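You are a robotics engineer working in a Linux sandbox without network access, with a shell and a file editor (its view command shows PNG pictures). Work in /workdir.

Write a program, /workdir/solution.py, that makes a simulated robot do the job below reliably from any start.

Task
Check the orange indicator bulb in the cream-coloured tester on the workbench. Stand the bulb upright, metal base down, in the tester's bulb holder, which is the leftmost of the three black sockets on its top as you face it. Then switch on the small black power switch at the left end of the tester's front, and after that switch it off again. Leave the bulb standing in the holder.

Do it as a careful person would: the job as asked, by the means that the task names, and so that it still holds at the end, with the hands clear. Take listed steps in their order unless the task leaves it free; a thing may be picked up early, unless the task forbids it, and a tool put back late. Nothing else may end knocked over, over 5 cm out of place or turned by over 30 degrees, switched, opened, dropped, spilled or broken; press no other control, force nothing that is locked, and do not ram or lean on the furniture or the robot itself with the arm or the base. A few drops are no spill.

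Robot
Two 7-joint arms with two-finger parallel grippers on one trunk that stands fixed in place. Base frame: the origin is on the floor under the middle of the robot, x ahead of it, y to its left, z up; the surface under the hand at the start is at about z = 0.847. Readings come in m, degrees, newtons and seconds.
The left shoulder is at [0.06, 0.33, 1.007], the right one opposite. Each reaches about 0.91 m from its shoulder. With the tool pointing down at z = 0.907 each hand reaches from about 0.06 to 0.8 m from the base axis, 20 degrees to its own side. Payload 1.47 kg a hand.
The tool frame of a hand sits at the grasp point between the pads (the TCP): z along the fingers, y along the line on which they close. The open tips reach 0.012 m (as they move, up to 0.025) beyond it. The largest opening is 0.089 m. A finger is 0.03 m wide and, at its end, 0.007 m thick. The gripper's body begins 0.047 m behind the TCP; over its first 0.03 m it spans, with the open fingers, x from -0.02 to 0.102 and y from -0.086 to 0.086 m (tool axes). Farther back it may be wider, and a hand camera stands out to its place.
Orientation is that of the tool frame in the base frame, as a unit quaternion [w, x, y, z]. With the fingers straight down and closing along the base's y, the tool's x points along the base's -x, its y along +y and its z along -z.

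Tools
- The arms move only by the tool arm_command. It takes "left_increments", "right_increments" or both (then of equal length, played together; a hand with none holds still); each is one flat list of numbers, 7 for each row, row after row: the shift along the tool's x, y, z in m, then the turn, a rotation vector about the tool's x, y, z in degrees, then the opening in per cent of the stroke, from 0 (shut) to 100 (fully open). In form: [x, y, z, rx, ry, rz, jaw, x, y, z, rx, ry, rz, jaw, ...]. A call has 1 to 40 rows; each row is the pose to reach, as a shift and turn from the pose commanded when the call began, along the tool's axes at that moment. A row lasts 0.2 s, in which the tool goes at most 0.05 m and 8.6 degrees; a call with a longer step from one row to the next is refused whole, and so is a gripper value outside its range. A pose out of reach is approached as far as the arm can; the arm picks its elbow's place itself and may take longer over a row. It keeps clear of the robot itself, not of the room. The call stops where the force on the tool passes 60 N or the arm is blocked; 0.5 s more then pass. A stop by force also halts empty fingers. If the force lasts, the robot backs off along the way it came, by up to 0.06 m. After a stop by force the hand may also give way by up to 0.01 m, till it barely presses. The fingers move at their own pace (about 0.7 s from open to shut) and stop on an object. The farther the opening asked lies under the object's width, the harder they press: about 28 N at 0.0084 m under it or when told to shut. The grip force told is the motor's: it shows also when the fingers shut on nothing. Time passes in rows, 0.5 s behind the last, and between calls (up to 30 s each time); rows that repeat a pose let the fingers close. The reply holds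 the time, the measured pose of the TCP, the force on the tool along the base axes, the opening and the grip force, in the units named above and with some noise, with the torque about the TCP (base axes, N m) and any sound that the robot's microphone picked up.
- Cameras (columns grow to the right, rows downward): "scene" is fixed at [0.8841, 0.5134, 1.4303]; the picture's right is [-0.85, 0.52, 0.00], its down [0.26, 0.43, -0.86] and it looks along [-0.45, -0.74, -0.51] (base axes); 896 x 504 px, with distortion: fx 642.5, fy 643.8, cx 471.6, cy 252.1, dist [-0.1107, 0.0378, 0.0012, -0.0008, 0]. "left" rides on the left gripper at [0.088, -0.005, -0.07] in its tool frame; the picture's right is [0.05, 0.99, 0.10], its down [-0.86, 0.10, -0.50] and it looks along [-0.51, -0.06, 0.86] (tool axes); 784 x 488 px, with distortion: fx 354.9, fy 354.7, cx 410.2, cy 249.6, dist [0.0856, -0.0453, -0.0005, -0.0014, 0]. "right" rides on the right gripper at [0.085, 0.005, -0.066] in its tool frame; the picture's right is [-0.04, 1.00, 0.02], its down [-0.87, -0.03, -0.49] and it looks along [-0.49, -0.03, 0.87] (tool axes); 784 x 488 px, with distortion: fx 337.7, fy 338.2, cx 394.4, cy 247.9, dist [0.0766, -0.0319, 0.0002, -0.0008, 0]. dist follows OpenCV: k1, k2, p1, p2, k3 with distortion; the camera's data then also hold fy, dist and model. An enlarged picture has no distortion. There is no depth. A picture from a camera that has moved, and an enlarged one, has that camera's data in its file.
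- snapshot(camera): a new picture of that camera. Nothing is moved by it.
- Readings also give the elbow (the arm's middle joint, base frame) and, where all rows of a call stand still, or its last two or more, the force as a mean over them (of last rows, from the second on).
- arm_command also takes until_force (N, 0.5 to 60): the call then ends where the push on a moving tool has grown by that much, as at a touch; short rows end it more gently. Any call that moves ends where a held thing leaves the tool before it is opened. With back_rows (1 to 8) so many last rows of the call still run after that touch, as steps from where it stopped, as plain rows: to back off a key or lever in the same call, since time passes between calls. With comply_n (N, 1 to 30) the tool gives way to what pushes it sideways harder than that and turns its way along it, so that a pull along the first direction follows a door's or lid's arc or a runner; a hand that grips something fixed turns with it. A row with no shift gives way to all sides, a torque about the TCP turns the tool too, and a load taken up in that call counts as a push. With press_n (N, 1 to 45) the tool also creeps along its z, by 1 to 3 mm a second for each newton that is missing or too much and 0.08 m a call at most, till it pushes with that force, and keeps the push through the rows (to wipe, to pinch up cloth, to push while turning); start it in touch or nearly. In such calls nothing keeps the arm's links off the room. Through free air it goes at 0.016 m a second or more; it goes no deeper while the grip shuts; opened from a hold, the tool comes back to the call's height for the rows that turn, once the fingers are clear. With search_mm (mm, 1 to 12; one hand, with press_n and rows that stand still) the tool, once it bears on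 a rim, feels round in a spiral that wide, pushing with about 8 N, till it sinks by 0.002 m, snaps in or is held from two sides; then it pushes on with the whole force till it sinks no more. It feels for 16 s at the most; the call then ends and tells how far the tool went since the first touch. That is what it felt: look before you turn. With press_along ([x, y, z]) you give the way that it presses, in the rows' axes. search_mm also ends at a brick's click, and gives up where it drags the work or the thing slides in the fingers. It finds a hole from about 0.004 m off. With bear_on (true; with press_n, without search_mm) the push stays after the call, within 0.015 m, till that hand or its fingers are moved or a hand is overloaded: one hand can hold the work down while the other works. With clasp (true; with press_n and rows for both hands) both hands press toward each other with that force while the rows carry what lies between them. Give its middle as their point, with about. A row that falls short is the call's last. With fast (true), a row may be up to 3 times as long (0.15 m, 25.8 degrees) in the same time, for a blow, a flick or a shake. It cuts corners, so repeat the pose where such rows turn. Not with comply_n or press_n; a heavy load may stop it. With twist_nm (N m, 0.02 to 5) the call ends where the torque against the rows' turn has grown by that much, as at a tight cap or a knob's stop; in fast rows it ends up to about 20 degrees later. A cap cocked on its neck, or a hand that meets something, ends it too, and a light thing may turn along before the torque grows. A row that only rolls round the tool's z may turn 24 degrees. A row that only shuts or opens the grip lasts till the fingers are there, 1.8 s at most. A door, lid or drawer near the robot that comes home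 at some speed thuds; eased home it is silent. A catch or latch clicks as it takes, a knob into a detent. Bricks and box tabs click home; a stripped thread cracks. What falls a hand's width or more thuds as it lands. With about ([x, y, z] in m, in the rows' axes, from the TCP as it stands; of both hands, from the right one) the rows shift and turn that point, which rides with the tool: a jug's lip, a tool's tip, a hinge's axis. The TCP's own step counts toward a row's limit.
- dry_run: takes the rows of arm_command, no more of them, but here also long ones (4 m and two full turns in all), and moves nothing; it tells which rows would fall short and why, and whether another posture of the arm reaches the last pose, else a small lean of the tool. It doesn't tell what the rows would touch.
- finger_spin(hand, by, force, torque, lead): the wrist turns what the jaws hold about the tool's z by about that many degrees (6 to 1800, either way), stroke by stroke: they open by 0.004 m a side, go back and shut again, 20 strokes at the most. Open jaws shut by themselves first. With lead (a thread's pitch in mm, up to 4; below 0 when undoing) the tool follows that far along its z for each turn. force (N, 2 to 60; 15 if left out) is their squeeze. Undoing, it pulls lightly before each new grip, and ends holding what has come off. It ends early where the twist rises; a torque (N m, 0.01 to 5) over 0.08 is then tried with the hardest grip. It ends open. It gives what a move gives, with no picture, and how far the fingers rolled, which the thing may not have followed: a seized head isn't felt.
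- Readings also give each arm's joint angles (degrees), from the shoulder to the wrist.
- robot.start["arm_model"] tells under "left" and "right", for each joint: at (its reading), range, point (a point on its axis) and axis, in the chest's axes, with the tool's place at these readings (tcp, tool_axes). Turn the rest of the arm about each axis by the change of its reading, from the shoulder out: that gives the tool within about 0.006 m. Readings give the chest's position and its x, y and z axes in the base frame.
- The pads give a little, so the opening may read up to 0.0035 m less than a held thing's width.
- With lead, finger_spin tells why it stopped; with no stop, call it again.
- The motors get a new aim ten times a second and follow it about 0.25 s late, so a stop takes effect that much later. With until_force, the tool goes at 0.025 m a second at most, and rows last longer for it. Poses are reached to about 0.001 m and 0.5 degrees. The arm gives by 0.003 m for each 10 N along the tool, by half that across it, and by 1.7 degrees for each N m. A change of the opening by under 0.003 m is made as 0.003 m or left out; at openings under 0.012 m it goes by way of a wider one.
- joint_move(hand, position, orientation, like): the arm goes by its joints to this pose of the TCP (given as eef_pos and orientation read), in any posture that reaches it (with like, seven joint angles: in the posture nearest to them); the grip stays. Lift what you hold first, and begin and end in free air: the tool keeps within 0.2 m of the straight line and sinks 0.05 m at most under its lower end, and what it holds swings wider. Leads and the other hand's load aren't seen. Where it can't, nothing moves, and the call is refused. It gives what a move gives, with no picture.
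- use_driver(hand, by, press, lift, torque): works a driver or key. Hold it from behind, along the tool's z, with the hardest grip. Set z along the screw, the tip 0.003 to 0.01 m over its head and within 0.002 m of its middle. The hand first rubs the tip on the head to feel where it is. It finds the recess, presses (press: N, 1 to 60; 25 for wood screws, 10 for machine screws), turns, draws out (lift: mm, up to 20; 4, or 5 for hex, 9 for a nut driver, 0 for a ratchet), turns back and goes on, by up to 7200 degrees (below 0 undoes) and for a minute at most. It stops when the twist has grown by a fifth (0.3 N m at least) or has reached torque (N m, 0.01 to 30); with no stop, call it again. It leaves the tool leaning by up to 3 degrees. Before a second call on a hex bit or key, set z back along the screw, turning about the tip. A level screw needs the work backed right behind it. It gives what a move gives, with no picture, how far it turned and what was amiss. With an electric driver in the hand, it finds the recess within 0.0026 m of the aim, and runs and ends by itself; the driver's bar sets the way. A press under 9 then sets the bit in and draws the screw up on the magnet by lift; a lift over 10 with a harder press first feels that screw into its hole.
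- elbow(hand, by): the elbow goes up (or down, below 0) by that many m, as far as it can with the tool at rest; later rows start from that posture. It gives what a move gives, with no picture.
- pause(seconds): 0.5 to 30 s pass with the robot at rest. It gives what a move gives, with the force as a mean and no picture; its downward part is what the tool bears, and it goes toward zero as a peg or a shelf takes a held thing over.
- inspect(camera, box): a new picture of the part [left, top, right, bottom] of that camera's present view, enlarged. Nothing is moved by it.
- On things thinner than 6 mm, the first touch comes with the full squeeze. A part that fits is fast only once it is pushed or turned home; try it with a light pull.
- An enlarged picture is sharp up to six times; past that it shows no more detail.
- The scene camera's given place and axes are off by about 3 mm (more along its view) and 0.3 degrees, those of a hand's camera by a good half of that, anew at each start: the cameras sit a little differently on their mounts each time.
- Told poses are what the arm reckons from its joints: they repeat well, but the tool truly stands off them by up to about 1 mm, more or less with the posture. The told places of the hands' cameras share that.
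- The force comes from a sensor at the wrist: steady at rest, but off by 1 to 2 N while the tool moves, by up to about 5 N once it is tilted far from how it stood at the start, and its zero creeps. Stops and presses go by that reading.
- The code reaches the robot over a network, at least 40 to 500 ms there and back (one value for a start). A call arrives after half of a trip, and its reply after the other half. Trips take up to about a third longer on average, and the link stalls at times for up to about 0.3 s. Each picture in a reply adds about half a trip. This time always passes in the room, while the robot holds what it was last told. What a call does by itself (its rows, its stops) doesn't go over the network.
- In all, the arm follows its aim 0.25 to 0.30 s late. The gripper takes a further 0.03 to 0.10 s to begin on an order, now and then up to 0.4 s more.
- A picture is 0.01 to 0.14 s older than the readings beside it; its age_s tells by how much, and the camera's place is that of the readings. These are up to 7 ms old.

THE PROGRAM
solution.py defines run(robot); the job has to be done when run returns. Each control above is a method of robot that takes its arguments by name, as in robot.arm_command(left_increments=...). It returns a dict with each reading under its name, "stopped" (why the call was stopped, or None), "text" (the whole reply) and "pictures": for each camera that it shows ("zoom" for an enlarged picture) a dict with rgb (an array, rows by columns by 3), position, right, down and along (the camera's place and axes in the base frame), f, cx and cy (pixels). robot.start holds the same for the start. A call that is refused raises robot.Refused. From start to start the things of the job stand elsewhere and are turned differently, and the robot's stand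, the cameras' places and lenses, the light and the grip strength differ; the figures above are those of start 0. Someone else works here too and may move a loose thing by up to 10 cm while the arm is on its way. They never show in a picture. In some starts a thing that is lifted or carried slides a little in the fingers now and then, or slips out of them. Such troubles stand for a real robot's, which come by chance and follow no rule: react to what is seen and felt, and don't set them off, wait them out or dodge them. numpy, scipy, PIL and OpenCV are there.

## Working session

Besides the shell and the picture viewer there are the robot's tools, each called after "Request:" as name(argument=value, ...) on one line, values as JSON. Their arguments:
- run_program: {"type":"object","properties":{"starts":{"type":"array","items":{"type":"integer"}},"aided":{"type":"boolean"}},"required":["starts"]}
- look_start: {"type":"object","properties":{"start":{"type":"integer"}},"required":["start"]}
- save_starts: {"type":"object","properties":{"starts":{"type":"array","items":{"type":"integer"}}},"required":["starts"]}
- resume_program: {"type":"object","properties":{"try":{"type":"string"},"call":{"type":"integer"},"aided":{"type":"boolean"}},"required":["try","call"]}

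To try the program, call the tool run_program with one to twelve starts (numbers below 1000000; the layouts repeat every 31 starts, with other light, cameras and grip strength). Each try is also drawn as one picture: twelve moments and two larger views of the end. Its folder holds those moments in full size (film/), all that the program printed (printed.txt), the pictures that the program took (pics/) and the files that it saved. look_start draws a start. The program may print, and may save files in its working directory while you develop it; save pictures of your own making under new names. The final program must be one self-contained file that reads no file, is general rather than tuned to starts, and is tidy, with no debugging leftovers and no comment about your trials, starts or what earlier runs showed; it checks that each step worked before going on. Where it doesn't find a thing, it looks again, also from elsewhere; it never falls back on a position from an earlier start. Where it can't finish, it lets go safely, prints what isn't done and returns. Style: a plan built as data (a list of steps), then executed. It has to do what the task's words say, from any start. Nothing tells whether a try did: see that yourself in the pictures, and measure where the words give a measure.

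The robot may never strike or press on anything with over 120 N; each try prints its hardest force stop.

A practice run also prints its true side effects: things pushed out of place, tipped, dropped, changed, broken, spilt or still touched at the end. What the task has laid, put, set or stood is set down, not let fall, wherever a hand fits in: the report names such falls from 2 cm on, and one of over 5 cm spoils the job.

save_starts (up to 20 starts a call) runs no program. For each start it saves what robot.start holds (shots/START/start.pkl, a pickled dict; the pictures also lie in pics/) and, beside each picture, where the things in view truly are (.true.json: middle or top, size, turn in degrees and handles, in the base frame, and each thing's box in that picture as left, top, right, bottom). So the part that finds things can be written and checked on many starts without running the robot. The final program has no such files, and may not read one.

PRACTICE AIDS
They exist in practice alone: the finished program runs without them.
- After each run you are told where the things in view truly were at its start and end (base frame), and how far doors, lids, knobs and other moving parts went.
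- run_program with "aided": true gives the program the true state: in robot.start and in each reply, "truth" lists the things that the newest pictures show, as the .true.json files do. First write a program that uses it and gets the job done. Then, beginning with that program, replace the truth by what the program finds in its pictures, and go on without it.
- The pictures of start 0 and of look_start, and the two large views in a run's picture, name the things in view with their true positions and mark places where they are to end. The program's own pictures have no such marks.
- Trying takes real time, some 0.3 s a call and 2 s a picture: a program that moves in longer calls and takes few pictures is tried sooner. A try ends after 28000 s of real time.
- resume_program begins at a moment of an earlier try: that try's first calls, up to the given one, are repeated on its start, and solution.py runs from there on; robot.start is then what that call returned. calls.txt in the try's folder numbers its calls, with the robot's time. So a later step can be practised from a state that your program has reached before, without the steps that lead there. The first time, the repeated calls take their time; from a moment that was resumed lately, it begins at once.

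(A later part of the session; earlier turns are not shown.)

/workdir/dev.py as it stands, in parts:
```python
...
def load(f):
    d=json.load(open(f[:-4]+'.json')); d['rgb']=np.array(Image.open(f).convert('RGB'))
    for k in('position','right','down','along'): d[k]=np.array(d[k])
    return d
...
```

Request:
run_program(starts=[1,2,3,4,5,6,7,8,9,10,11,12], aided=true)

```text
start 1: the program ran to its end; ended at 36 s after 25 calls; force stops 1, the hardest at 162 N; side effects: injector tester lever is still touched; picture: runs/008_start1/film.png
truly, at the start (base frame, m): indicator bulb middle [0.507, -0.121, 0.866], turned -93.0 degrees; bulb holder top [0.745, 0.084, 0.93], turned -94.0 degrees; tester power switch middle [0.663, 0.105, 0.889], turned to 0.0 degrees (shut 0.0, open 50.0); relay middle [0.557, -0.094, 0.857], turned -45.0 degrees; relay middle [0.614, -0.135, 0.857], turned -141.0 degrees; injector tester bleed valve middle [0.599, -0.261, 0.874], turned to 90.0 degrees (shut 0.0, open 90.0); continuity test button middle [0.653, -0.099, 0.877], slid to -0.0 (shut 0.0, open 0.006); diesel injector middle [0.573, -0.272, 0.854], turned -4.0 degrees; scorched fuse middle [0.58, 0.04, 0.845], turned 52.0 degrees; tail light bulb middle [0.611, 0.129, 0.866], turned -58.0 degrees; fuse middle [0.65, 0.062, 0.845], turned 127.0 degrees; main bench second drawer middle [0.434, -0.004, 0.71], slid to 0.0 (shut 0.0, open 0.34); tail light bulb middle [0.611, 0.179, 0.866], turned -75.0 degrees; diesel injector middle [0.564, -0.401, 0.854], turned -4.0 degrees; injector tester lever middle [0.681, -0.424, 1.064], turned to -0.0 degrees (shut 0.0, open 35.0)
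truly, at the end (base frame, m): indicator bulb middle [0.746, 0.084, 0.954], turned -67.0 degrees; bulb holder top [0.745, 0.084, 0.93], turned -94.0 degrees; tester power switch middle [0.663, 0.105, 0.889], turned to 0.0 degrees (shut 0.0, open 50.0); injector tester lever middle [0.681, -0.424, 1.064], turned to -0.0 degrees (shut 0.0, open 35.0); tail light bulb middle [0.611, 0.129, 0.866], turned -58.0 degrees; fuse middle [0.65, 0.062, 0.845], turned 127.0 degrees; chamber pressure dial middle [0.674, 0.25, 0.89], turned to 0.0 degrees (shut 0.0, open 180.0); tail light bulb middle [0.611, 0.179, 0.866], turned -75.0 degrees; diesel injector middle [0.564, -0.401, 0.854], turned -4.0 degrees; injector tester bleed valve middle [0.599, -0.261, 0.874], turned to 90.0 degrees (shut 0.0, open 90.0); scorched fuse middle [0.58, 0.04, 0.845], turned 52.0 degrees; diesel injector middle [0.573, -0.272, 0.854], turned -4.0 degrees; continuity test button middle [0.653, -0.099, 0.877], slid to -0.0 (shut 0.0, open 0.006); radiator cap tester bleed valve middle [0.576, -0.58, 0.874], turned to 90.0 degrees (shut 0.0, open 90.0); radiator cap middle [0.539, -0.563, 0.852], turned -94.0 degrees; relay middle [0.557, -0.094, 0.857], turned -45.0 degrees
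truly, parts that move: tester power switch turns from 0 (shut) to 50 (open) degrees: 0 at the start, 0 to 0 on the way, 0 at the end; injector tester bleed valve turns from 0 (shut) to 90 (open) degrees: 90 at the start, 90 to 90 on the way, 90 at the end; continuity test button slides from 0 (shut) to 6 (open) mm: -0 at the start, -0 to -0 on the way, -0 at the end; main bench second drawer slides from 0 (shut) to 340 (open) mm: 0 at the start, 0 to 0 on the way, 0 at the end; injector tester lever turns from 0 (shut) to 35 (open) degrees: -0 at the start, -0 to -0 on the way, -0 at the end; radiator cap tester lever turns from 0 (shut) to 35 (open) degrees: -0 at the start, -0 to -0 on the way, -0 at the end; radiator cap tester bleed valve turns from 0 (shut) to 90 (open) degrees: 90 at the start, 90 to 90 on the way, 90 at the end; main bench third drawer slides from 0 (shut) to 340 (open) mm: 0 at the start, 0 to 0 on the way, 0 at the end
moved [0. 0. 0.] [0. 0. 0.]
grip [-7. -1. 22.] 0 0.0255 | lift [-7. -1. 22.] 1 0.0255 | carry [-8.  0. 22.] 0 0.0255 |   stop stopped (right hand): the force on the tool passed its limit at 162 N (the readings are from after the stop); the comman
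hover [-8.  0. 22.] 0 0.0255 |   stop stopped in row 16 (left hand): the force on the tool changed by as much as was asked; the commanded pose now lies on the
down [-7. -0. 22.] 0 0.0255 |

start 2: the program ran to its end; ended at 38 s after 25 calls; force stops 0; side effects: none; picture: runs/008_start2/film.png
truly, at the start (base frame, m): indicator bulb middle [0.684, 0.027, 0.872], turned -101.0 degrees; bulb holder top [0.789, 0.125, 0.936], turned -88.0 degrees; tester power switch middle [0.705, 0.137, 0.894], turned to 0.0 degrees (shut 0.0, open 50.0); relay middle [0.619, -0.02, 0.863], turned -117.0 degrees; relay middle [0.622, -0.12, 0.863], turned -110.0 degrees; scorched fuse middle [0.602, 0.047, 0.851], turned 132.0 degrees; tail light bulb middle [0.639, 0.166, 0.872], turned -79.0 degrees; tail light bulb middle [0.638, 0.211, 0.872], turned -36.0 degrees
truly, at the end (base frame, m): indicator bulb middle [0.791, 0.124, 0.96], turned -85.0 degrees; bulb holder top [0.789, 0.125, 0.936], turned -88.0 degrees; tester power switch middle [0.705, 0.137, 0.894], turned to 0.0 degrees (shut 0.0, open 50.0); relay middle [0.622, -0.12, 0.863], turned -110.0 degrees; relay middle [0.619, -0.02, 0.863], turned -117.0 degrees; continuity test button middle [0.716, -0.068, 0.883], slid to -0.0 (shut 0.0, open 0.006); scorched fuse middle [0.602, 0.047, 0.851], turned 132.0 degrees; injector tester bleed valve middle [0.679, -0.233, 0.88], turned to 90.0 degrees (shut 0.0, open 90.0); fuse middle [0.711, 0.089, 0.851], turned 64.0 degrees; diesel injector middle [0.654, -0.247, 0.86], turned 2.0 degrees; tail light bulb middle [0.639, 0.166, 0.872], turned -79.0 degrees; chamber pressure dial middle [0.701, 0.282, 0.896], turned to 0.0 degrees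 (shut 0.0, open 180.0); tail light bulb middle [0.638, 0.211, 0.872], turned -36.0 degrees; spark test button middle [0.702, 0.407, 0.898], slid to -0.0 (shut 0.0, open 0.006); diesel injector middle [0.658, -0.377, 0.86], turned 2.0 degrees; new spark plug middle [0.626, 0.46, 0.857], turned 4.0 degrees
truly, parts that move: tester power switch turns from 0 (shut) to 50 (open) degrees: 0 at the start, 0 to 0 on the way, 0 at the end; radiator cap tester bleed valve turns from 0 (shut) to 90 (open) degrees: 90 at the start, 90 to 90 on the way, 90 at the end; continuity test button slides from 0 (shut) to 6 (open) mm: -0 at the start, -0 to -0 on the way, -0 at the end; chamber pressure dial turns from 0 (shut) to 180 (open) degrees: 0 at the start, 0 to 0 on the way, 0 at the end; injector tester bleed valve turns from 0 (shut) to 90 (open) degrees: 90 at the start, 90 to 90 on the way, 90 at the end; main bench second drawer slides from 0 (shut) to 340 (open) mm: 0 at the start, 0 to 0 on the way, 0 at the end; spark test button slides from 0 (shut) to 6 (open) mm: -0 at the start, -0 to -0 on the way, -0 at the end
moved [0. 0. 0.] [0. 0. 0.]
grip [-7. -0. 23.] 0 0.0248 | lift [-8.  1. 23.] 0 0.0239 | carry [-7. -1. 23.] 0 0.0239 | hover [-7.  0. 23.] 0 0.0239 |   stop stopped in row 16 (left hand): the force on the tool changed by as much as was asked; the commanded pose now lies on the
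down [-6.  0. 23.] 0 0.0239 |

start 3: the program ran to its end; ended at 35 s after 25 calls; force stops 0; side effects: none; picture: runs/008_start3/film.png
truly, at the start (base frame, m): indicator bulb middle [0.472, -0.206, 0.871], turned 109.0 degrees; bulb holder top [0.741, -0.104, 0.935], turned -87.0 degrees; tester power switch middle [0.657, -0.092, 0.894], turned to 0.0 degrees (shut 0.0, open 50.0); relay middle [0.552, -0.303, 0.86], turned -133.0 degrees; tail light bulb middle [0.606, -0.021, 0.871], turned -38.0 degrees; chamber pressure dial middle [0.651, 0.053, 0.895], turned to 0.0 degrees (shut 0.0, open 180.0); fuse middle [0.563, -0.133, 0.85], turned 106.0 degrees; new spark plug middle [0.573, 0.229, 0.856], turned 5.0 degrees; spark test button middle [0.65, 0.178, 0.897], slid to -0.0 (shut 0.0, open 0.006); tail light bulb middle [0.609, -0.07, 0.871], turned -74.0 degrees; new spark plug middle [0.571, 0.279, 0.856], turned -2.0 degrees; relay middle [0.624, -0.256, 0.86], turned -98.0 degrees; scorched fuse middle [0.655, -0.189, 0.85], turned 145.0 degrees; continuity test button middle [0.671, -0.297, 0.882], slid to -0.0 (shut 0.0, open 0.006); main bench second drawer middle [0.442, -0.227, 0.715], slid to 0.0 (shut 0.0, open 0.34)
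truly, at the end (base frame, m): indicator bulb middle [0.741, -0.105, 0.959], turned 128.0 degrees; bulb holder top [0.741, -0.104, 0.935], turned -87.0 degrees; tester power switch middle [0.657, -0.092, 0.894], turned to 0.0 degrees (shut 0.0, open 50.0); relay middle [0.552, -0.303, 0.86], turned -133.0 degrees; continuity test button middle [0.671, -0.297, 0.882], slid to -0.0 (shut 0.0, open 0.006); relay middle [0.624, -0.256, 0.86], turned -98.0 degrees; injector tester bleed valve middle [0.635, -0.463, 0.879], turned to 90.0 degrees (shut 0.0, open 90.0); tail light bulb middle [0.609, -0.07, 0.871], turned -74.0 degrees; scorched fuse middle [0.655, -0.189, 0.85], turned 145.0 degrees; diesel injector middle [0.611, -0.477, 0.859], turned 2.0 degrees; tail light bulb middle [0.606, -0.021, 0.871], turned -38.0 degrees; chamber pressure dial middle [0.651, 0.053, 0.895], turned to 0.0 degrees (shut 0.0, open 180.0); fuse middle [0.563, -0.133, 0.85], turned 106.0 degrees; spark test button middle [0.65, 0.178, 0.897], slid to -0.0 (shut 0.0, open 0.006); diesel injector middle [0.617, -0.607, 0.859], turned 3.0 degrees; injector tester lever middle [0.736, -0.616, 1.069], turned to -0.0 degrees (shut 0.0, open 35.0)
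truly, parts that move: tester power switch turns from 0 (shut) to 50 (open) degrees: 0 at the start, 0 to 0 on the way, 0 at the end; chamber pressure dial turns from 0 (shut) to 180 (open) degrees: 0 at the start, 0 to 0 on the way, 0 at the end; spark test button slides from 0 (shut) to 6 (open) mm: -0 at the start, -0 to -0 on the way, -0 at the end; continuity test button slides from 0 (shut) to 6 (open) mm: -0 at the start, -0 to -0 on the way, -0 at the end; main bench second drawer slides from 0 (shut) to 340 (open) mm: 0 at the start, 0 to 0 on the way, 0 at the end; injector tester lever turns from 0 (shut) to 35 (open) degrees: -0 at the start, -0 to -0 on the way, -0 at the end; radiator cap tester bleed valve turns from 0 (shut) to 90 (open) degrees: 90 at the start, 90 to 90 on the way, 90 at the end; injector tester bleed valve turns from 0 (shut) to 90 (open) degrees: 90 at the start, 90 to 90 on the way, 90 at the end
moved [0.058 0.061 0.   ] [0.058 0.061 0.   ]
grip [-7. -0. 21.] 0 0.024 | lift [-7. -1. 21.] 0 0.024 | carry [-7. -0. 21.] 0 0.024 | hover [-7.  0. 21.] 0 0.024 |   stop stopped in row 16 (left hand): the force on the tool changed by as much as was asked; the commanded pose now lies on the
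down [-7. -0. 21.] 0 0.024 |

start 4: the program ran to its end; ended at 44 s after 25 calls; force stops 0; side effects: none; picture: runs/008_start4/film.png
truly, at the start (base frame, m): indicator bulb middle [0.343, -0.376, 0.879], turned -129.0 degrees; bulb holder top [0.694, -0.086, 0.943], turned -92.0 degrees; tester power switch middle [0.61, -0.068, 0.901], turned to 0.0 degrees (shut 0.0, open 50.0); tail light bulb middle [0.557, 0.009, 0.879], turned -92.0 degrees; tail light bulb middle [0.567, -0.037, 0.879], turned -69.0 degrees; chamber pressure dial middle [0.617, 0.077, 0.903], turned to 0.0 degrees (shut 0.0, open 180.0); fuse middle [0.517, -0.123, 0.858], turned 43.0 degrees; scorched fuse middle [0.514, -0.172, 0.858], turned 130.0 degrees; spark test button middle [0.626, 0.202, 0.905], slid to -0.0 (shut 0.0, open 0.006); relay middle [0.587, -0.208, 0.868], turned -42.0 degrees; relay middle [0.534, -0.337, 0.868], turned -59.0 degrees; new spark plug middle [0.554, 0.26, 0.864], turned 0.0 degrees
truly, at the end (base frame, m): indicator bulb middle [0.695, -0.086, 0.967], turned -95.0 degrees; bulb holder top [0.694, -0.086, 0.943], turned -92.0 degrees; tester power switch middle [0.61, -0.068, 0.901], turned to 0.0 degrees (shut 0.0, open 50.0); relay middle [0.534, -0.337, 0.868], turned -59.0 degrees; continuity test button middle [0.607, -0.273, 0.89], slid to -0.0 (shut 0.0, open 0.006); relay middle [0.587, -0.208, 0.868], turned -42.0 degrees; scorched fuse middle [0.514, -0.172, 0.858], turned 130.0 degrees; injector tester bleed valve middle [0.558, -0.436, 0.887], turned to 90.0 degrees (shut 0.0, open 90.0); tail light bulb middle [0.567, -0.037, 0.879], turned -69.0 degrees; fuse middle [0.517, -0.123, 0.858], turned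 43.0 degrees; diesel injector middle [0.533, -0.447, 0.867], turned -2.0 degrees; chamber pressure dial middle [0.617, 0.077, 0.903], turned to 0.0 degrees (shut 0.0, open 180.0); tail light bulb middle [0.557, 0.009, 0.879], turned -92.0 degrees; spark test button middle [0.626, 0.202, 0.905], slid to -0.0 (shut 0.0, open 0.006); diesel injector middle [0.527, -0.577, 0.867], turned -2.0 degrees; new spark plug middle [0.554, 0.26, 0.864], turned 0.0 degrees
truly, parts that move: tester power switch turns from 0 (shut) to 50 (open) degrees: 0 at the start, 0 to 0 on the way, 0 at the end; chamber pressure dial turns from 0 (shut) to 180 (open) degrees: 0 at the start, 0 to 0 on the way, 0 at the end; spark test button slides from 0 (shut) to 6 (open) mm: -0 at the start, -0 to -0 on the way, -0 at the end; injector tester lever turns from 0 (shut) to 35 (open) degrees: -0 at the start, -0 to -0 on the way, -0 at the end; radiator cap tester bleed valve turns from 0 (shut) to 90 (open) degrees: 90 at the start, 90 to 90 on the way, 90 at the end; injector tester bleed valve turns from 0 (shut) to 90 (open) degrees: 90 at the start, 90 to 90 on the way, 90 at the end; continuity test button slides from 0 (shut) to 6 (open) mm: -0 at the start, -0 to -0 on the way, -0 at the end; main bench second drawer slides from 0 (shut) to 340 (open) mm: 0 at the start, 0 to 0 on the way, 0 at the end
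moved [0. 0. 0.] [0. 0. 0.]
grip [-7. -1. 21.] 0 0.025 | lift [-8. -0. 21.] 1 0.025 | carry [-7.  0. 22.] 1 0.025 | hover [-7. -0. 22.] 1 0.025 |   stop stopped in row 16 (left hand): the force on the tool changed by as much as was asked; the commanded pose now lies on the
down [-7. -0. 21.] 0 0.025 |

start 5: the program ran to its end; ended at 41 s after 25 calls; force stops 0; side effects: none; picture: runs/008_start5/film.png
truly, at the start (base frame, m): indicator bulb middle [0.338, -0.332, 0.871], turned -97.0 degrees; bulb holder top [0.712, -0.174, 0.936], turned -97.0 degrees; tester power switch middle [0.63, -0.149, 0.894], turned to 0.0 degrees (shut 0.0, open 50.0); tail light bulb middle [0.584, -0.068, 0.871], turned -97.0 degrees; tail light bulb middle [0.572, -0.123, 0.871], turned -63.0 degrees; chamber pressure dial middle [0.649, -0.006, 0.896], turned to 0.0 degrees (shut 0.0, open 180.0); spark test button middle [0.667, 0.118, 0.898], slid to -0.0 (shut 0.0, open 0.006); new spark plug middle [0.6, 0.181, 0.857], turned -5.0 degrees; fuse middle [0.622, -0.194, 0.85], turned 142.0 degrees; relay middle [0.569, -0.292, 0.862], turned -132.0 degrees; new spark plug middle [0.606, 0.231, 0.857], turned -12.0 degrees; scorched fuse middle [0.618, -0.246, 0.85], turned 32.0 degrees; relay middle [0.579, -0.353, 0.862], turned 67.0 degrees; continuity test button middle [0.611, -0.354, 0.883], slid to -0.0 (shut 0.0, open 0.006)
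truly, at the end (base frame, m): indicator bulb middle [0.712, -0.175, 0.959], turned -66.0 degrees; bulb holder top [0.712, -0.174, 0.936], turned -97.0 degrees; tester power switch middle [0.63, -0.149, 0.894], turned to 0.0 degrees (shut 0.0, open 50.0); relay middle [0.579, -0.353, 0.862], turned 67.0 degrees; continuity test button middle [0.611, -0.354, 0.883], slid to -0.0 (shut 0.0, open 0.006); relay middle [0.569, -0.292, 0.862], turned -132.0 degrees; injector tester bleed valve middle [0.549, -0.512, 0.879], turned to 90.0 degrees (shut 0.0, open 90.0); scorched fuse middle [0.618, -0.246, 0.85], turned 32.0 degrees; fuse middle [0.622, -0.194, 0.85], turned 142.0 degrees; tail light bulb middle [0.572, -0.123, 0.871], turned -63.0 degrees; diesel injector middle [0.523, -0.522, 0.86], turned -7.0 degrees; chamber pressure dial middle [0.649, -0.006, 0.896], turned to 0.0 degrees (shut 0.0, open 180.0); tail light bulb middle [0.584, -0.068, 0.871], turned -97.0 degrees; spark test button middle [0.667, 0.118, 0.898], slid to -0.0 (shut 0.0, open 0.006); diesel injector middle [0.507, -0.651, 0.86], turned -7.0 degrees; new spark plug middle [0.6, 0.181, 0.857], turned -5.0 degrees
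truly, parts that move: tester power switch turns from 0 (shut) to 50 (open) degrees: 0 at the start, 0 to 0 on the way, 0 at the end; chamber pressure dial turns from 0 (shut) to 180 (open) degrees: 0 at the start, 0 to 0 on the way, 0 at the end; spark test button slides from 0 (shut) to 6 (open) mm: -0 at the start, -0 to -0 on the way, -0 at the end; continuity test button slides from 0 (shut) to 6 (open) mm: -0 at the start, -0 to -0 on the way, -0 at the end; injector tester lever turns from 0 (shut) to 35 (open) degrees: -0 at the start, -0 to -0 on the way, -0 at the end; radiator cap tester bleed valve turns from 0 (shut) to 90 (open) degrees: 90 at the start, 90 to 90 on the way, 90 at the end; injector tester bleed valve turns from 0 (shut) to 90 (open) degrees: 90 at the start, 90 to 90 on the way, 90 at the end; main bench second drawer slides from 0 (shut) to 340 (open) mm: 0 at the start, 0 to 0 on the way, 0 at the end
moved [0.056 0.025 0.   ] [0.056 0.025 0.   ]
grip [-6. -0. 21.] 0 0.0248 | lift [-7.  0. 21.] 1 0.0248 | carry [-6. -0. 22.] 0 0.0248 | hover [-7. -0. 21.] 0 0.0245 |   stop stopped in row 15 (left hand): the force on the tool changed by as much as was asked; the commanded pose now lies on the
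down [-6. -0. 21.] 0 0.0245 |

start 6: the program ran to its end; ended at 40 s after 25 calls; force stops 1, the hardest at 87 N; side effects: amber bulb tipped; injector tester lever is still touched; picture: runs/008_start6/film.png
truly, at the start (base frame, m): indicator bulb middle [0.288, -0.115, 0.874], turned -176.0 degrees; bulb holder top [0.714, 0.074, 0.938], turned -91.0 degrees; tester power switch middle [0.63, 0.09, 0.897], turned to 0.0 degrees (shut 0.0, open 50.0); relay middle [0.516, -0.058, 0.864], turned -52.0 degrees; continuity test button middle [0.633, -0.115, 0.885], slid to -0.0 (shut 0.0, open 0.006); injector tester bleed valve middle [0.587, -0.279, 0.882], turned to 90.0 degrees (shut 0.0, open 90.0); relay middle [0.619, -0.087, 0.864], turned -102.0 degrees; diesel injector middle [0.562, -0.292, 0.862], turned -1.0 degrees; scorched fuse middle [0.607, -0.029, 0.853], turned 98.0 degrees; tail light bulb middle [0.576, 0.166, 0.874], turned -91.0 degrees; fuse middle [0.574, 0.068, 0.853], turned 59.0 degrees; tail light bulb middle [0.58, 0.118, 0.874], turned -86.0 degrees; chamber pressure dial middle [0.634, 0.235, 0.898], turned to 0.0 degrees (shut 0.0, open 180.0); main bench second drawer middle [0.408, -0.032, 0.718], slid to 0.0 (shut 0.0, open 0.34); injector tester lever middle [0.678, -0.438, 1.072], turned to -0.0 degrees (shut 0.0, open 35.0); diesel injector middle [0.56, -0.422, 0.862], turned -1.0 degrees
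truly, at the end (base frame, m): indicator bulb middle [0.711, 0.032, 0.94], turned -112.0 degrees; bulb holder top [0.714, 0.074, 0.938], turned -91.0 degrees; tester power switch middle [0.63, 0.09, 0.897], turned to 0.0 degrees (shut 0.0, open 50.0); diesel injector middle [0.56, -0.422, 0.862], turned -1.0 degrees; radiator cap tester bleed valve middle [0.582, -0.599, 0.882], turned to 90.0 degrees (shut 0.0, open 90.0); radiator cap middle [0.545, -0.584, 0.86], turned -91.0 degrees; diesel injector middle [0.562, -0.292, 0.862], turned -1.0 degrees; tail light bulb middle [0.58, 0.118, 0.874], turned -86.0 degrees; injector tester bleed valve middle [0.587, -0.279, 0.882], turned to 90.0 degrees (shut 0.0, open 90.0); chamber pressure dial middle [0.634, 0.235, 0.898], turned to 0.0 degrees (shut 0.0, open 180.0); tail light bulb middle [0.576, 0.166, 0.874], turned -91.0 degrees; fuse middle [0.574, 0.068, 0.853], turned 59.0 degrees; scorched fuse middle [0.607, -0.029, 0.853], turned 98.0 degrees; relay middle [0.619, -0.087, 0.864], turned -102.0 degrees; continuity test button middle [0.633, -0.115, 0.885], slid to -0.0 (shut 0.0, open 0.006); relay middle [0.516, -0.058, 0.864], turned -52.0 degrees
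truly, parts that move: tester power switch turns from 0 (shut) to 50 (open) degrees: 0 at the start, 0 to 0 on the way, 0 at the end; continuity test button slides from 0 (shut) to 6 (open) mm: -0 at the start, -0 to -0 on the way, -0 at the end; injector tester bleed valve turns from 0 (shut) to 90 (open) degrees: 90 at the start, 90 to 90 on the way, 90 at the end; chamber pressure dial turns from 0 (shut) to 180 (open) degrees: 0 at the start, 0 to 0 on the way, 0 at the end; main bench second drawer slides from 0 (shut) to 340 (open) mm: 0 at the start, 0 to 0 on the way, 0 at the end; injector tester lever turns from 0 (shut) to 35 (open) degrees: -0 at the start, -0 to -0 on the way, -0 at the end; radiator cap tester bleed valve turns from 0 (shut) to 90 (open) degrees: 90 at the start, 90 to 90 on the way, 90 at the end; main bench third drawer slides from 0 (shut) to 340 (open) mm: 0 at the start, 0 to 0 on the way, 0 at the end
moved [-0.006  0.051  0.   ] [-0.006  0.051  0.   ]
grip [-7.  0. 21.] 0 0.0236 | lift [-8. -1. 20.] 0 0.0236 | carry [-7. -1. 20.] 4 0.0236 |   stop stopped (right hand): the force on the tool passed its limit at 87 N (the readings are from after the stop); the command
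hover [-7. -1. 20.] 3 0.0236 |   stop stopped in row 10 (left hand): the force on the tool changed by as much as was asked; the commanded pose now lies on the
down [-7. -1. 19.] 3 0.0236 |

start 7: the program ran to its end; ended at 35 s after 25 calls; force stops 0; side effects: none; picture: runs/008_start7/film.png
truly, at the start (base frame, m): indicator bulb middle [0.408, -0.184, 0.864], turned 84.0 degrees; bulb holder top [0.789, 0.138, 0.928], turned -86.0 degrees; tester power switch middle [0.704, 0.147, 0.887], turned to 0.0 degrees (shut 0.0, open 50.0); relay middle [0.585, -0.062, 0.855], turned -74.0 degrees; tail light bulb middle [0.643, 0.218, 0.864], turned -86.0 degrees; injector tester bleed valve middle [0.692, -0.224, 0.872], turned to 90.0 degrees (shut 0.0, open 90.0); diesel injector middle [0.668, -0.239, 0.853], turned 4.0 degrees; tail light bulb middle [0.657, 0.165, 0.864], turned -114.0 degrees
truly, at the end (base frame, m): indicator bulb middle [0.789, 0.137, 0.952], turned 125.0 degrees; bulb holder top [0.789, 0.138, 0.928], turned -86.0 degrees; tester power switch middle [0.704, 0.147, 0.887], turned to 0.0 degrees (shut 0.0, open 50.0); relay middle [0.585, -0.062, 0.855], turned -74.0 degrees; continuity test button middle [0.723, -0.057, 0.876], slid to -0.0 (shut 0.0, open 0.006); relay middle [0.703, -0.023, 0.855], turned -138.0 degrees; scorched fuse middle [0.624, 0.05, 0.843], turned 132.0 degrees; injector tester bleed valve middle [0.692, -0.224, 0.872], turned to 90.0 degrees (shut 0.0, open 90.0); tail light bulb middle [0.657, 0.165, 0.864], turned -114.0 degrees; diesel injector middle [0.668, -0.239, 0.853], turned 4.0 degrees; chamber pressure dial middle [0.696, 0.292, 0.889], turned to 0.0 degrees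 (shut 0.0, open 180.0); tail light bulb middle [0.643, 0.218, 0.864], turned -86.0 degrees; fuse middle [0.632, 0.121, 0.843], turned 97.0 degrees; main bench second drawer middle [0.493, 0.007, 0.708], slid to 0.0 (shut 0.0, open 0.34); spark test button middle [0.691, 0.417, 0.891], slid to -0.0 (shut 0.0, open 0.006); diesel injector middle [0.677, -0.369, 0.853], turned 4.0 degrees
truly, parts that move: tester power switch turns from 0 (shut) to 50 (open) degrees: 0 at the start, 0 to 0 on the way, 0 at the end; injector tester bleed valve turns from 0 (shut) to 90 (open) degrees: 90 at the start, 90 to 90 on the way, 90 at the end; continuity test button slides from 0 (shut) to 6 (open) mm: -0 at the start, -0 to -0 on the way, -0 at the end; main bench second drawer slides from 0 (shut) to 340 (open) mm: 0 at the start, 0 to 0 on the way, 0 at the end; injector tester lever turns from 0 (shut) to 35 (open) degrees: -0 at the start, -0 to -0 on the way, -0 at the end; chamber pressure dial turns from 0 (shut) to 180 (open) degrees: 0 at the start, 0 to 0 on the way, 0 at the end; spark test button slides from 0 (shut) to 6 (open) mm: -0 at the start, -0 to -0 on the way, -0 at the end
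moved [0. 0. 0.] [0. 0. 0.]
grip [-6.  1. 21.] 0 0.0255 | lift [-7.  1. 21.] 0 0.0255 | carry [-7.  2. 21.] 0 0.0255 | hover [-7.  1. 21.] 0 0.0255 |   stop stopped in row 15 (left hand): the force on the tool changed by as much as was asked; the commanded pose now lies on the
down [-6.  2. 20.] 0 0.0255 |

start 8: the program ran to its end; ended at 32 s after 25 calls; force stops 0; side effects: none; picture: runs/008_start8/film.png
truly, at the start (base frame, m): indicator bulb middle [0.615, -0.021, 0.865], turned 23.0 degrees; bulb holder top [0.762, 0.05, 0.929], turned -83.0 degrees; tester power switch middle [0.677, 0.055, 0.887], turned to 0.0 degrees (shut 0.0, open 50.0); relay middle [0.577, -0.077, 0.854], turned -124.0 degrees; relay middle [0.618, -0.217, 0.854], turned -100.0 degrees; scorched fuse middle [0.636, -0.057, 0.844], turned 58.0 degrees; tail light bulb middle [0.623, 0.079, 0.865], turned -40.0 degrees; fuse middle [0.643, 0.036, 0.844], turned 103.0 degrees; continuity test button middle [0.706, -0.148, 0.876], slid to -0.0 (shut 0.0, open 0.006); tail light bulb middle [0.623, 0.126, 0.865], turned -23.0 degrees; main bench second drawer middle [0.473, -0.096, 0.708], slid to 0.0 (shut 0.0, open 0.34); chamber pressure dial middle [0.66, 0.199, 0.889], turned to 0.0 degrees (shut 0.0, open 180.0)
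truly, at the end (base frame, m): indicator bulb middle [0.577, 0.05, 0.865], turned 23.0 degrees; bulb holder top [0.762, 0.05, 0.929], turned -83.0 degrees; tester power switch middle [0.677, 0.055, 0.887], turned to 0.0 degrees (shut 0.0, open 50.0); relay middle [0.618, -0.217, 0.854], turned -100.0 degrees; continuity test button middle [0.706, -0.148, 0.876], slid to -0.0 (shut 0.0, open 0.006); relay middle [0.577, -0.077, 0.854], turned -124.0 degrees; scorched fuse middle [0.636, -0.057, 0.844], turned 58.0 degrees; injector tester bleed valve middle [0.684, -0.317, 0.873], turned to 90.0 degrees (shut 0.0, open 90.0); tail light bulb middle [0.623, 0.079, 0.865], turned -40.0 degrees; diesel injector middle [0.661, -0.333, 0.853], turned 7.0 degrees; tail light bulb middle [0.623, 0.126, 0.865], turned -23.0 degrees; fuse middle [0.643, 0.036, 0.844], turned 103.0 degrees; chamber pressure dial middle [0.66, 0.199, 0.889], turned to 0.0 degrees (shut 0.0, open 180.0); spark test button middle [0.649, 0.323, 0.891], slid to -0.0 (shut 0.0, open 0.006); diesel injector middle [0.676, -0.462, 0.853], turned 7.0 degrees; new spark plug middle [0.569, 0.369, 0.85], turned 9.0 degrees
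truly, parts that move: tester power switch turns from 0 (shut) to 50 (open) degrees: 0 at the start, 0 to 0 on the way, 0 at the end; continuity test button slides from 0 (shut) to 6 (open) mm: -0 at the start, -0 to -0 on the way, -0 at the end; main bench second drawer slides from 0 (shut) to 340 (open) mm: 0 at the start, 0 to 0 on the way, 0 at the end; chamber pressure dial turns from 0 (shut) to 180 (open) degrees: 0 at the start, 0 to 0 on the way, 0 at the end; injector tester bleed valve turns from 0 (shut) to 90 (open) degrees: 90 at the start, 90 to 90 on the way, 90 at the end; spark test button slides from 0 (shut) to 6 (open) mm: -0 at the start, -0 to -0 on the way, -0 at the end
moved [0. 0. 0.] [-0.038  0.071  0.   ]
grip [-56. -40. -28.] 0 0.02 | lift [-148.   -1.  162.] 0 0.02 | carry [-252.   69.   23.] 0 0.02 | hover [-210.   68.  -20.] 0 0.02 |   stop stopped in row 16 (left hand): the force on the tool changed by as much as was asked; the commanded pose now lies on the
down [-190.   68.  -39.] 0 0.02 |

start 9: the program ran to its end; ended at 46 s after 25 calls; force stops 0; side effects: none; picture: runs/008_start9/film.png
truly, at the start (base frame, m): indicator bulb middle [0.272, -0.261, 0.869], turned -159.0 degrees; bulb holder top [0.736, -0.054, 0.933], turned -92.0 degrees; tester power switch middle [0.652, -0.036, 0.892], turned to 0.0 degrees (shut 0.0, open 50.0); tail light bulb middle [0.599, 0.042, 0.869], turned -92.0 degrees; tail light bulb middle [0.598, -0.003, 0.869], turned -85.0 degrees; chamber pressure dial middle [0.659, 0.109, 0.893], turned to 0.0 degrees (shut 0.0, open 180.0); spark test button middle [0.668, 0.234, 0.895], slid to -0.0 (shut 0.0, open 0.006); new spark plug middle [0.596, 0.292, 0.854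], turned 0.0 degrees; relay middle [0.564, -0.209, 0.86], turned 31.0 degrees; new spark plug middle [0.598, 0.342, 0.854], turned -7.0 degrees; fuse middle [0.609, -0.126, 0.848], turned 80.0 degrees; relay middle [0.563, -0.283, 0.86], turned -59.0 degrees
truly, at the end (base frame, m): indicator bulb middle [0.735, -0.054, 0.957], turned -113.0 degrees; bulb holder top [0.736, -0.054, 0.933], turned -92.0 degrees; tester power switch middle [0.652, -0.036, 0.892], turned to 0.0 degrees (shut 0.0, open 50.0); relay middle [0.563, -0.283, 0.86], turned -59.0 degrees; relay middle [0.564, -0.209, 0.86], turned 31.0 degrees; continuity test button middle [0.649, -0.241, 0.88], slid to -0.0 (shut 0.0, open 0.006); fuse middle [0.609, -0.126, 0.848], turned 80.0 degrees; injector tester bleed valve middle [0.6, -0.403, 0.877], turned to 90.0 degrees (shut 0.0, open 90.0); tail light bulb middle [0.598, -0.003, 0.869], turned -85.0 degrees; diesel injector middle [0.575, -0.415, 0.858], turned -2.0 degrees; scorched fuse middle [0.653, -0.12, 0.848], turned 135.0 degrees; chamber pressure dial middle [0.659, 0.109, 0.893], turned to 0.0 degrees (shut 0.0, open 180.0); tail light bulb middle [0.599, 0.042, 0.869], turned -92.0 degrees; main bench second drawer middle [0.427, -0.152, 0.713], slid to 0.0 (shut 0.0, open 0.34); spark test button middle [0.668, 0.234, 0.895], slid to -0.0 (shut 0.0, open 0.006); diesel injector middle [0.569, -0.545, 0.858], turned -2.0 degrees
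truly, parts that move: tester power switch turns from 0 (shut) to 50 (open) degrees: 0 at the start, 0 to 0 on the way, 0 at the end; chamber pressure dial turns from 0 (shut) to 180 (open) degrees: 0 at the start, 0 to 0 on the way, 0 at the end; spark test button slides from 0 (shut) to 6 (open) mm: -0 at the start, -0 to -0 on the way, -0 at the end; injector tester lever turns from 0 (shut) to 35 (open) degrees: -0 at the start, -0 to -0 on the way, -0 at the end; radiator cap tester bleed valve turns from 0 (shut) to 90 (open) degrees: 90 at the start, 90 to 90 on the way, 90 at the end; main bench second drawer slides from 0 (shut) to 340 (open) mm: 0 at the start, 0 to 0 on the way, 0 at the end; injector tester bleed valve turns from 0 (shut) to 90 (open) degrees: 90 at the start, 90 to 90 on the way, 90 at the end; continuity test button slides from 0 (shut) to 6 (open) mm: -0 at the start, -0 to -0 on the way, -0 at the end
moved [0. 0. 0.] [0. 0. 0.]
grip [-6. -0. 20.] 0 0.0255 | lift [-6. -0. 20.] 1 0.0255 | carry [-7.  0. 20.] 1 0.0255 | hover [-7. -0. 20.] 1 0.0255 |   stop stopped in row 16 (left hand): the force on the tool changed by as much as was asked; the commanded pose now lies on the
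down [-6. -0. 20.] 1 0.0255 |

start 10: the program ran to its end; ended at 34 s after 25 calls; force stops 0; side effects: none; picture: runs/008_start10/film.png
truly, at the start (base frame, m): indicator bulb middle [0.422, -0.151, 0.874], turned -64.0 degrees; bulb holder top [0.826, 0.096, 0.938], turned -93.0 degrees; tester power switch middle [0.743, 0.116, 0.897], turned to 0.0 degrees (shut 0.0, open 50.0); relay middle [0.624, -0.131, 0.864], turned -123.0 degrees; relay middle [0.672, -0.014, 0.864], turned -110.0 degrees; fuse middle [0.642, 0.077, 0.853], turned 31.0 degrees
truly, at the end (base frame, m): indicator bulb middle [0.824, 0.097, 0.962], turned -28.0 degrees; bulb holder top [0.826, 0.096, 0.938], turned -93.0 degrees; tester power switch middle [0.743, 0.116, 0.897], turned to 0.0 degrees (shut 0.0, open 50.0); relay middle [0.624, -0.131, 0.864], turned -123.0 degrees; continuity test button middle [0.737, -0.089, 0.885], slid to -0.0 (shut 0.0, open 0.006); relay middle [0.672, -0.014, 0.864], turned -110.0 degrees; injector tester bleed valve middle [0.685, -0.251, 0.882], turned to 90.0 degrees (shut 0.0, open 90.0); scorched fuse middle [0.739, 0.066, 0.853], turned 106.0 degrees; tail light bulb middle [0.686, 0.142, 0.874], turned -38.0 degrees; diesel injector middle [0.659, -0.262, 0.862], turned -3.0 degrees; fuse middle [0.642, 0.077, 0.853], turned 31.0 degrees; chamber pressure dial middle [0.752, 0.261, 0.898], turned to 0.0 degrees (shut 0.0, open 180.0); tail light bulb middle [0.691, 0.194, 0.874], turned -93.0 degrees; main bench second drawer middle [0.516, 0.003, 0.718], slid to 0.0 (shut 0.0, open 0.34); spark test button middle [0.763, 0.385, 0.9], slid to -0.0 (shut 0.0, open 0.006); diesel injector middle [0.652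, -0.392, 0.862], turned -3.0 degrees
truly, parts that move: tester power switch turns from 0 (shut) to 50 (open) degrees: 0 at the start, 0 to 0 on the way, 0 at the end; radiator cap tester lever turns from 0 (shut) to 35 (open) degrees: -0 at the start, -0 to -0 on the way, -0 at the end; radiator cap tester bleed valve turns from 0 (shut) to 90 (open) degrees: 90 at the start, 90 to 90 on the way, 90 at the end; injector tester bleed valve turns from 0 (shut) to 90 (open) degrees: 90 at the start, 90 to 90 on the way, 90 at the end; continuity test button slides from 0 (shut) to 6 (open) mm: -0 at the start, -0 to -0 on the way, -0 at the end; main bench second drawer slides from 0 (shut) to 340 (open) mm: 0 at the start, 0 to 0 on the way, 0 at the end; injector tester lever turns from 0 (shut) to 35 (open) degrees: -0 at the start, -0 to -0 on the way, -0 at the end; chamber pressure dial turns from 0 (shut) to 180 (open) degrees: 0 at the start, 0 to 0 on the way, 0 at the end
moved [0. 0. 0.] [0. 0. 0.]
grip [-8.  0. 20.] 0 0.0252 | lift [-8. -0. 20.] 0 0.0252 | carry [-8. -0. 20.] 1 0.0252 | hover [-8.  0. 20.] 1 0.0252 |   stop stopped in row 15 (left hand): the force on the tool changed by as much as was asked; the commanded pose now lies on the
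down [-8.  0. 20.] 0 0.0252 |

start 11: the program ran to its end; ended at 35 s after 25 calls; force stops 0; side effects: none; picture: runs/008_start11/film.png
truly, at the start (base frame, m): indicator bulb middle [0.527, -0.22, 0.869], turned 170.0 degrees; bulb holder top [0.727, 0.005, 0.933], turned -89.0 degrees; tester power switch middle [0.643, 0.019, 0.892], turned to 0.0 degrees (shut 0.0, open 50.0); tail light bulb middle [0.574, 0.092, 0.869], turned -99.0 degrees; relay middle [0.529, -0.1, 0.858], turned -137.0 degrees; tail light bulb middle [0.585, 0.038, 0.869], turned -64.0 degrees; chamber pressure dial middle [0.643, 0.164, 0.893], turned to 0.0 degrees (shut 0.0, open 180.0); fuse middle [0.54, -0.023, 0.848], turned 41.0 degrees; relay middle [0.587, -0.256, 0.858], turned -34.0 degrees; continuity test button middle [0.651, -0.186, 0.88], slid to -0.0 (shut 0.0, open 0.006); spark test button middle [0.645, 0.289, 0.895], slid to -0.0 (shut 0.0, open 0.006); injector tester bleed valve middle [0.61, -0.352, 0.877], turned to 90.0 degrees (shut 0.0, open 90.0); diesel injector middle [0.585, -0.365, 0.857], turned 1.0 degrees
truly, at the end (base frame, m): indicator bulb middle [0.484, -0.131, 0.869], turned 169.0 degrees; bulb holder top [0.727, 0.005, 0.933], turned -89.0 degrees; tester power switch middle [0.643, 0.019, 0.892], turned to 0.0 degrees (shut 0.0, open 50.0); relay middle [0.587, -0.256, 0.858], turned -34.0 degrees; continuity test button middle [0.651, -0.186, 0.88], slid to -0.0 (shut 0.0, open 0.006); relay middle [0.529, -0.1, 0.858], turned -137.0 degrees; injector tester bleed valve middle [0.61, -0.352, 0.877], turned to 90.0 degrees (shut 0.0, open 90.0); tail light bulb middle [0.585, 0.038, 0.869], turned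 -64.0 degrees; scorched fuse middle [0.638, -0.045, 0.848], turned 93.0 degrees; diesel injector middle [0.585, -0.365, 0.857], turned 1.0 degrees; chamber pressure dial middle [0.643, 0.164, 0.893], turned to 0.0 degrees (shut 0.0, open 180.0); fuse middle [0.54, -0.023, 0.848], turned 41.0 degrees; tail light bulb middle [0.574, 0.092, 0.869], turned -99.0 degrees; spark test button middle [0.645, 0.289, 0.895], slid to -0.0 (shut 0.0, open 0.006); diesel injector middle [0.587, -0.495, 0.857], turned 1.0 degrees; injector tester lever middle [0.705, -0.508, 1.067], turned to -0.0 degrees (shut 0.0, open 35.0)
truly, parts that move: tester power switch turns from 0 (shut) to 50 (open) degrees: 0 at the start, 0 to 0 on the way, 0 at the end; chamber pressure dial turns from 0 (shut) to 180 (open) degrees: 0 at the start, 0 to 0 on the way, 0 at the end; continuity test button slides from 0 (shut) to 6 (open) mm: -0 at the start, -0 to -0 on the way, -0 at the end; spark test button slides from 0 (shut) to 6 (open) mm: -0 at the start, -0 to -0 on the way, -0 at the end; injector tester bleed valve turns from 0 (shut) to 90 (open) degrees: 90 at the start, 90 to 90 on the way, 90 at the end; radiator cap tester bleed valve turns from 0 (shut) to 90 (open) degrees: 90 at the start, 90 to 90 on the way, 90 at the end; injector tester lever turns from 0 (shut) to 35 (open) degrees: -0 at the start, -0 to -0 on the way, -0 at the end; radiator cap tester lever turns from 0 (shut) to 35 (open) degrees: -0 at the start, -0 to -0 on the way, -0 at the end
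moved [0. 0. 0.] [-0.043  0.089  0.   ]
grip [-74. -25. -46.] 0 0.0199 | lift [-149.    0.  162.] 0 0.0199 | carry [-242.  229.   32.] 0 0.0199 | hover [-200.  229.  -11.] 0 0.0199 | down [-180.  229.  -30.] 0 0.0199 |

start 12: the program ran to its end; ended at 38 s after 25 calls; force stops 0; side effects: none; picture: runs/008_start12/film.png
truly, at the start (base frame, m): indicator bulb middle [0.428, -0.146, 0.865], turned -134.0 degrees; bulb holder top [0.717, 0.033, 0.929], turned -86.0 degrees; tester power switch middle [0.632, 0.042, 0.888], turned to 0.0 degrees (shut 0.0, open 50.0); tail light bulb middle [0.56, 0.111, 0.865], turned -130.0 degrees; chamber pressure dial middle [0.623, 0.187, 0.889], turned to 0.0 degrees (shut 0.0, open 180.0); tail light bulb middle [0.581, 0.057, 0.865], turned -25.0 degrees; relay middle [0.541, -0.143, 0.855], turned -72.0 degrees; new spark plug middle [0.542, 0.362, 0.85], turned 6.0 degrees; spark test button middle [0.619, 0.312, 0.891], slid to -0.0 (shut 0.0, open 0.006); scorched fuse middle [0.583, -0.065, 0.844], turned 145.0 degrees; relay middle [0.602, -0.195, 0.855], turned -88.0 degrees; new spark plug middle [0.538, 0.412, 0.85], turned -1.0 degrees; continuity test button middle [0.651, -0.162, 0.876], slid to -0.0 (shut 0.0, open 0.006); fuse middle [0.631, 0.026, 0.844], turned 77.0 degrees; injector tester bleed valve middle [0.619, -0.329, 0.873], turned to 90.0 degrees (shut 0.0, open 90.0)
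truly, at the end (base frame, m): indicator bulb middle [0.477, -0.069, 0.865], turned -136.0 degrees; bulb holder top [0.717, 0.033, 0.929], turned -86.0 degrees; tester power switch middle [0.632, 0.042, 0.888], turned to 0.0 degrees (shut 0.0, open 50.0); relay middle [0.541, -0.143, 0.855], turned -72.0 degrees; relay middle [0.602, -0.195, 0.855], turned -88.0 degrees; continuity test button middle [0.651, -0.162, 0.876], slid to -0.0 (shut 0.0, open 0.006); scorched fuse middle [0.583, -0.065, 0.844], turned 145.0 degrees; injector tester bleed valve middle [0.619, -0.329, 0.873], turned to 90.0 degrees (shut 0.0, open 90.0); tail light bulb middle [0.581, 0.057, 0.865], turned -25.0 degrees; fuse middle [0.631, 0.026, 0.844], turned 77.0 degrees; diesel injector middle [0.596, -0.343, 0.853], turned 4.0 degrees; chamber pressure dial middle [0.623, 0.187, 0.889], turned to 0.0 degrees (shut 0.0, open 180.0); tail light bulb middle [0.56, 0.111, 0.865], turned -130.0 degrees; spark test button middle [0.619, 0.312, 0.891], slid to -0.0 (shut 0.0, open 0.006); diesel injector middle [0.604, -0.473, 0.853], turned 4.0 degrees; injector tester lever middle [0.723, -0.48, 1.063], turned to -0.0 degrees (shut 0.0, open 35.0)
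truly, parts that move: tester power switch turns from 0 (shut) to 50 (open) degrees: 0 at the start, 0 to 0 on the way, 0 at the end; chamber pressure dial turns from 0 (shut) to 180 (open) degrees: 0 at the start, 0 to 0 on the way, 0 at the end; spark test button slides from 0 (shut) to 6 (open) mm: -0 at the start, -0 to -0 on the way, -0 at the end; continuity test button slides from 0 (shut) to 6 (open) mm: -0 at the start, -0 to -0 on the way, -0 at the end; injector tester bleed valve turns from 0 (shut) to 90 (open) degrees: 90 at the start, 90 to 90 on the way, 90 at the end; radiator cap tester bleed valve turns from 0 (shut) to 90 (open) degrees: 90 at the start, 90 to 90 on the way, 90 at the end; injector tester lever turns from 0 (shut) to 35 (open) degrees: -0 at the start, -0 to -0 on the way, -0 at the end; radiator cap tester lever turns from 0 (shut) to 35 (open) degrees: -0 at the start, -0 to -0 on the way, -0 at the end
moved [0. 0. 0.] [0.049 0.077 0.   ]
grip [-29. -85.  -0.] 0 0.02 | lift [-149.    0.  162.] 0 0.02 | carry [-254.  192.   19.] 0 0.02 | hover [-214.  191.  -24.] 0 0.02 |   stop stopped in row 16 (left hand): the force on the tool changed by as much as was asked; the commanded pose now lies on the
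down [-193.  192.  -43.] 0 0.02 |
```

```bash
cd /workdir
python3 - <<'E'
import pickle,numpy as np
from PIL import Image
ims=[]
for s in [1,2,3,4,5,6,7,9,10]:
    T,rec=pickle.load(open(f'/workdir/runs/008_start{s}/rec.pkl','rb'))
    P=[r[4]['pictures']['zoom']['rgb'] for r in rec if r[0] in('bulb','held')]
    ims.append(np.vstack([np.array(Image.fromarray(P[i][94:394,242:542]).resize((190,190),Image.LANCZOS)) for i in (0,3,4)]))
Image.fromarray(np.hstack(ims)).save('/workdir/pics/a.png')
E
```

```text
(no output)
```

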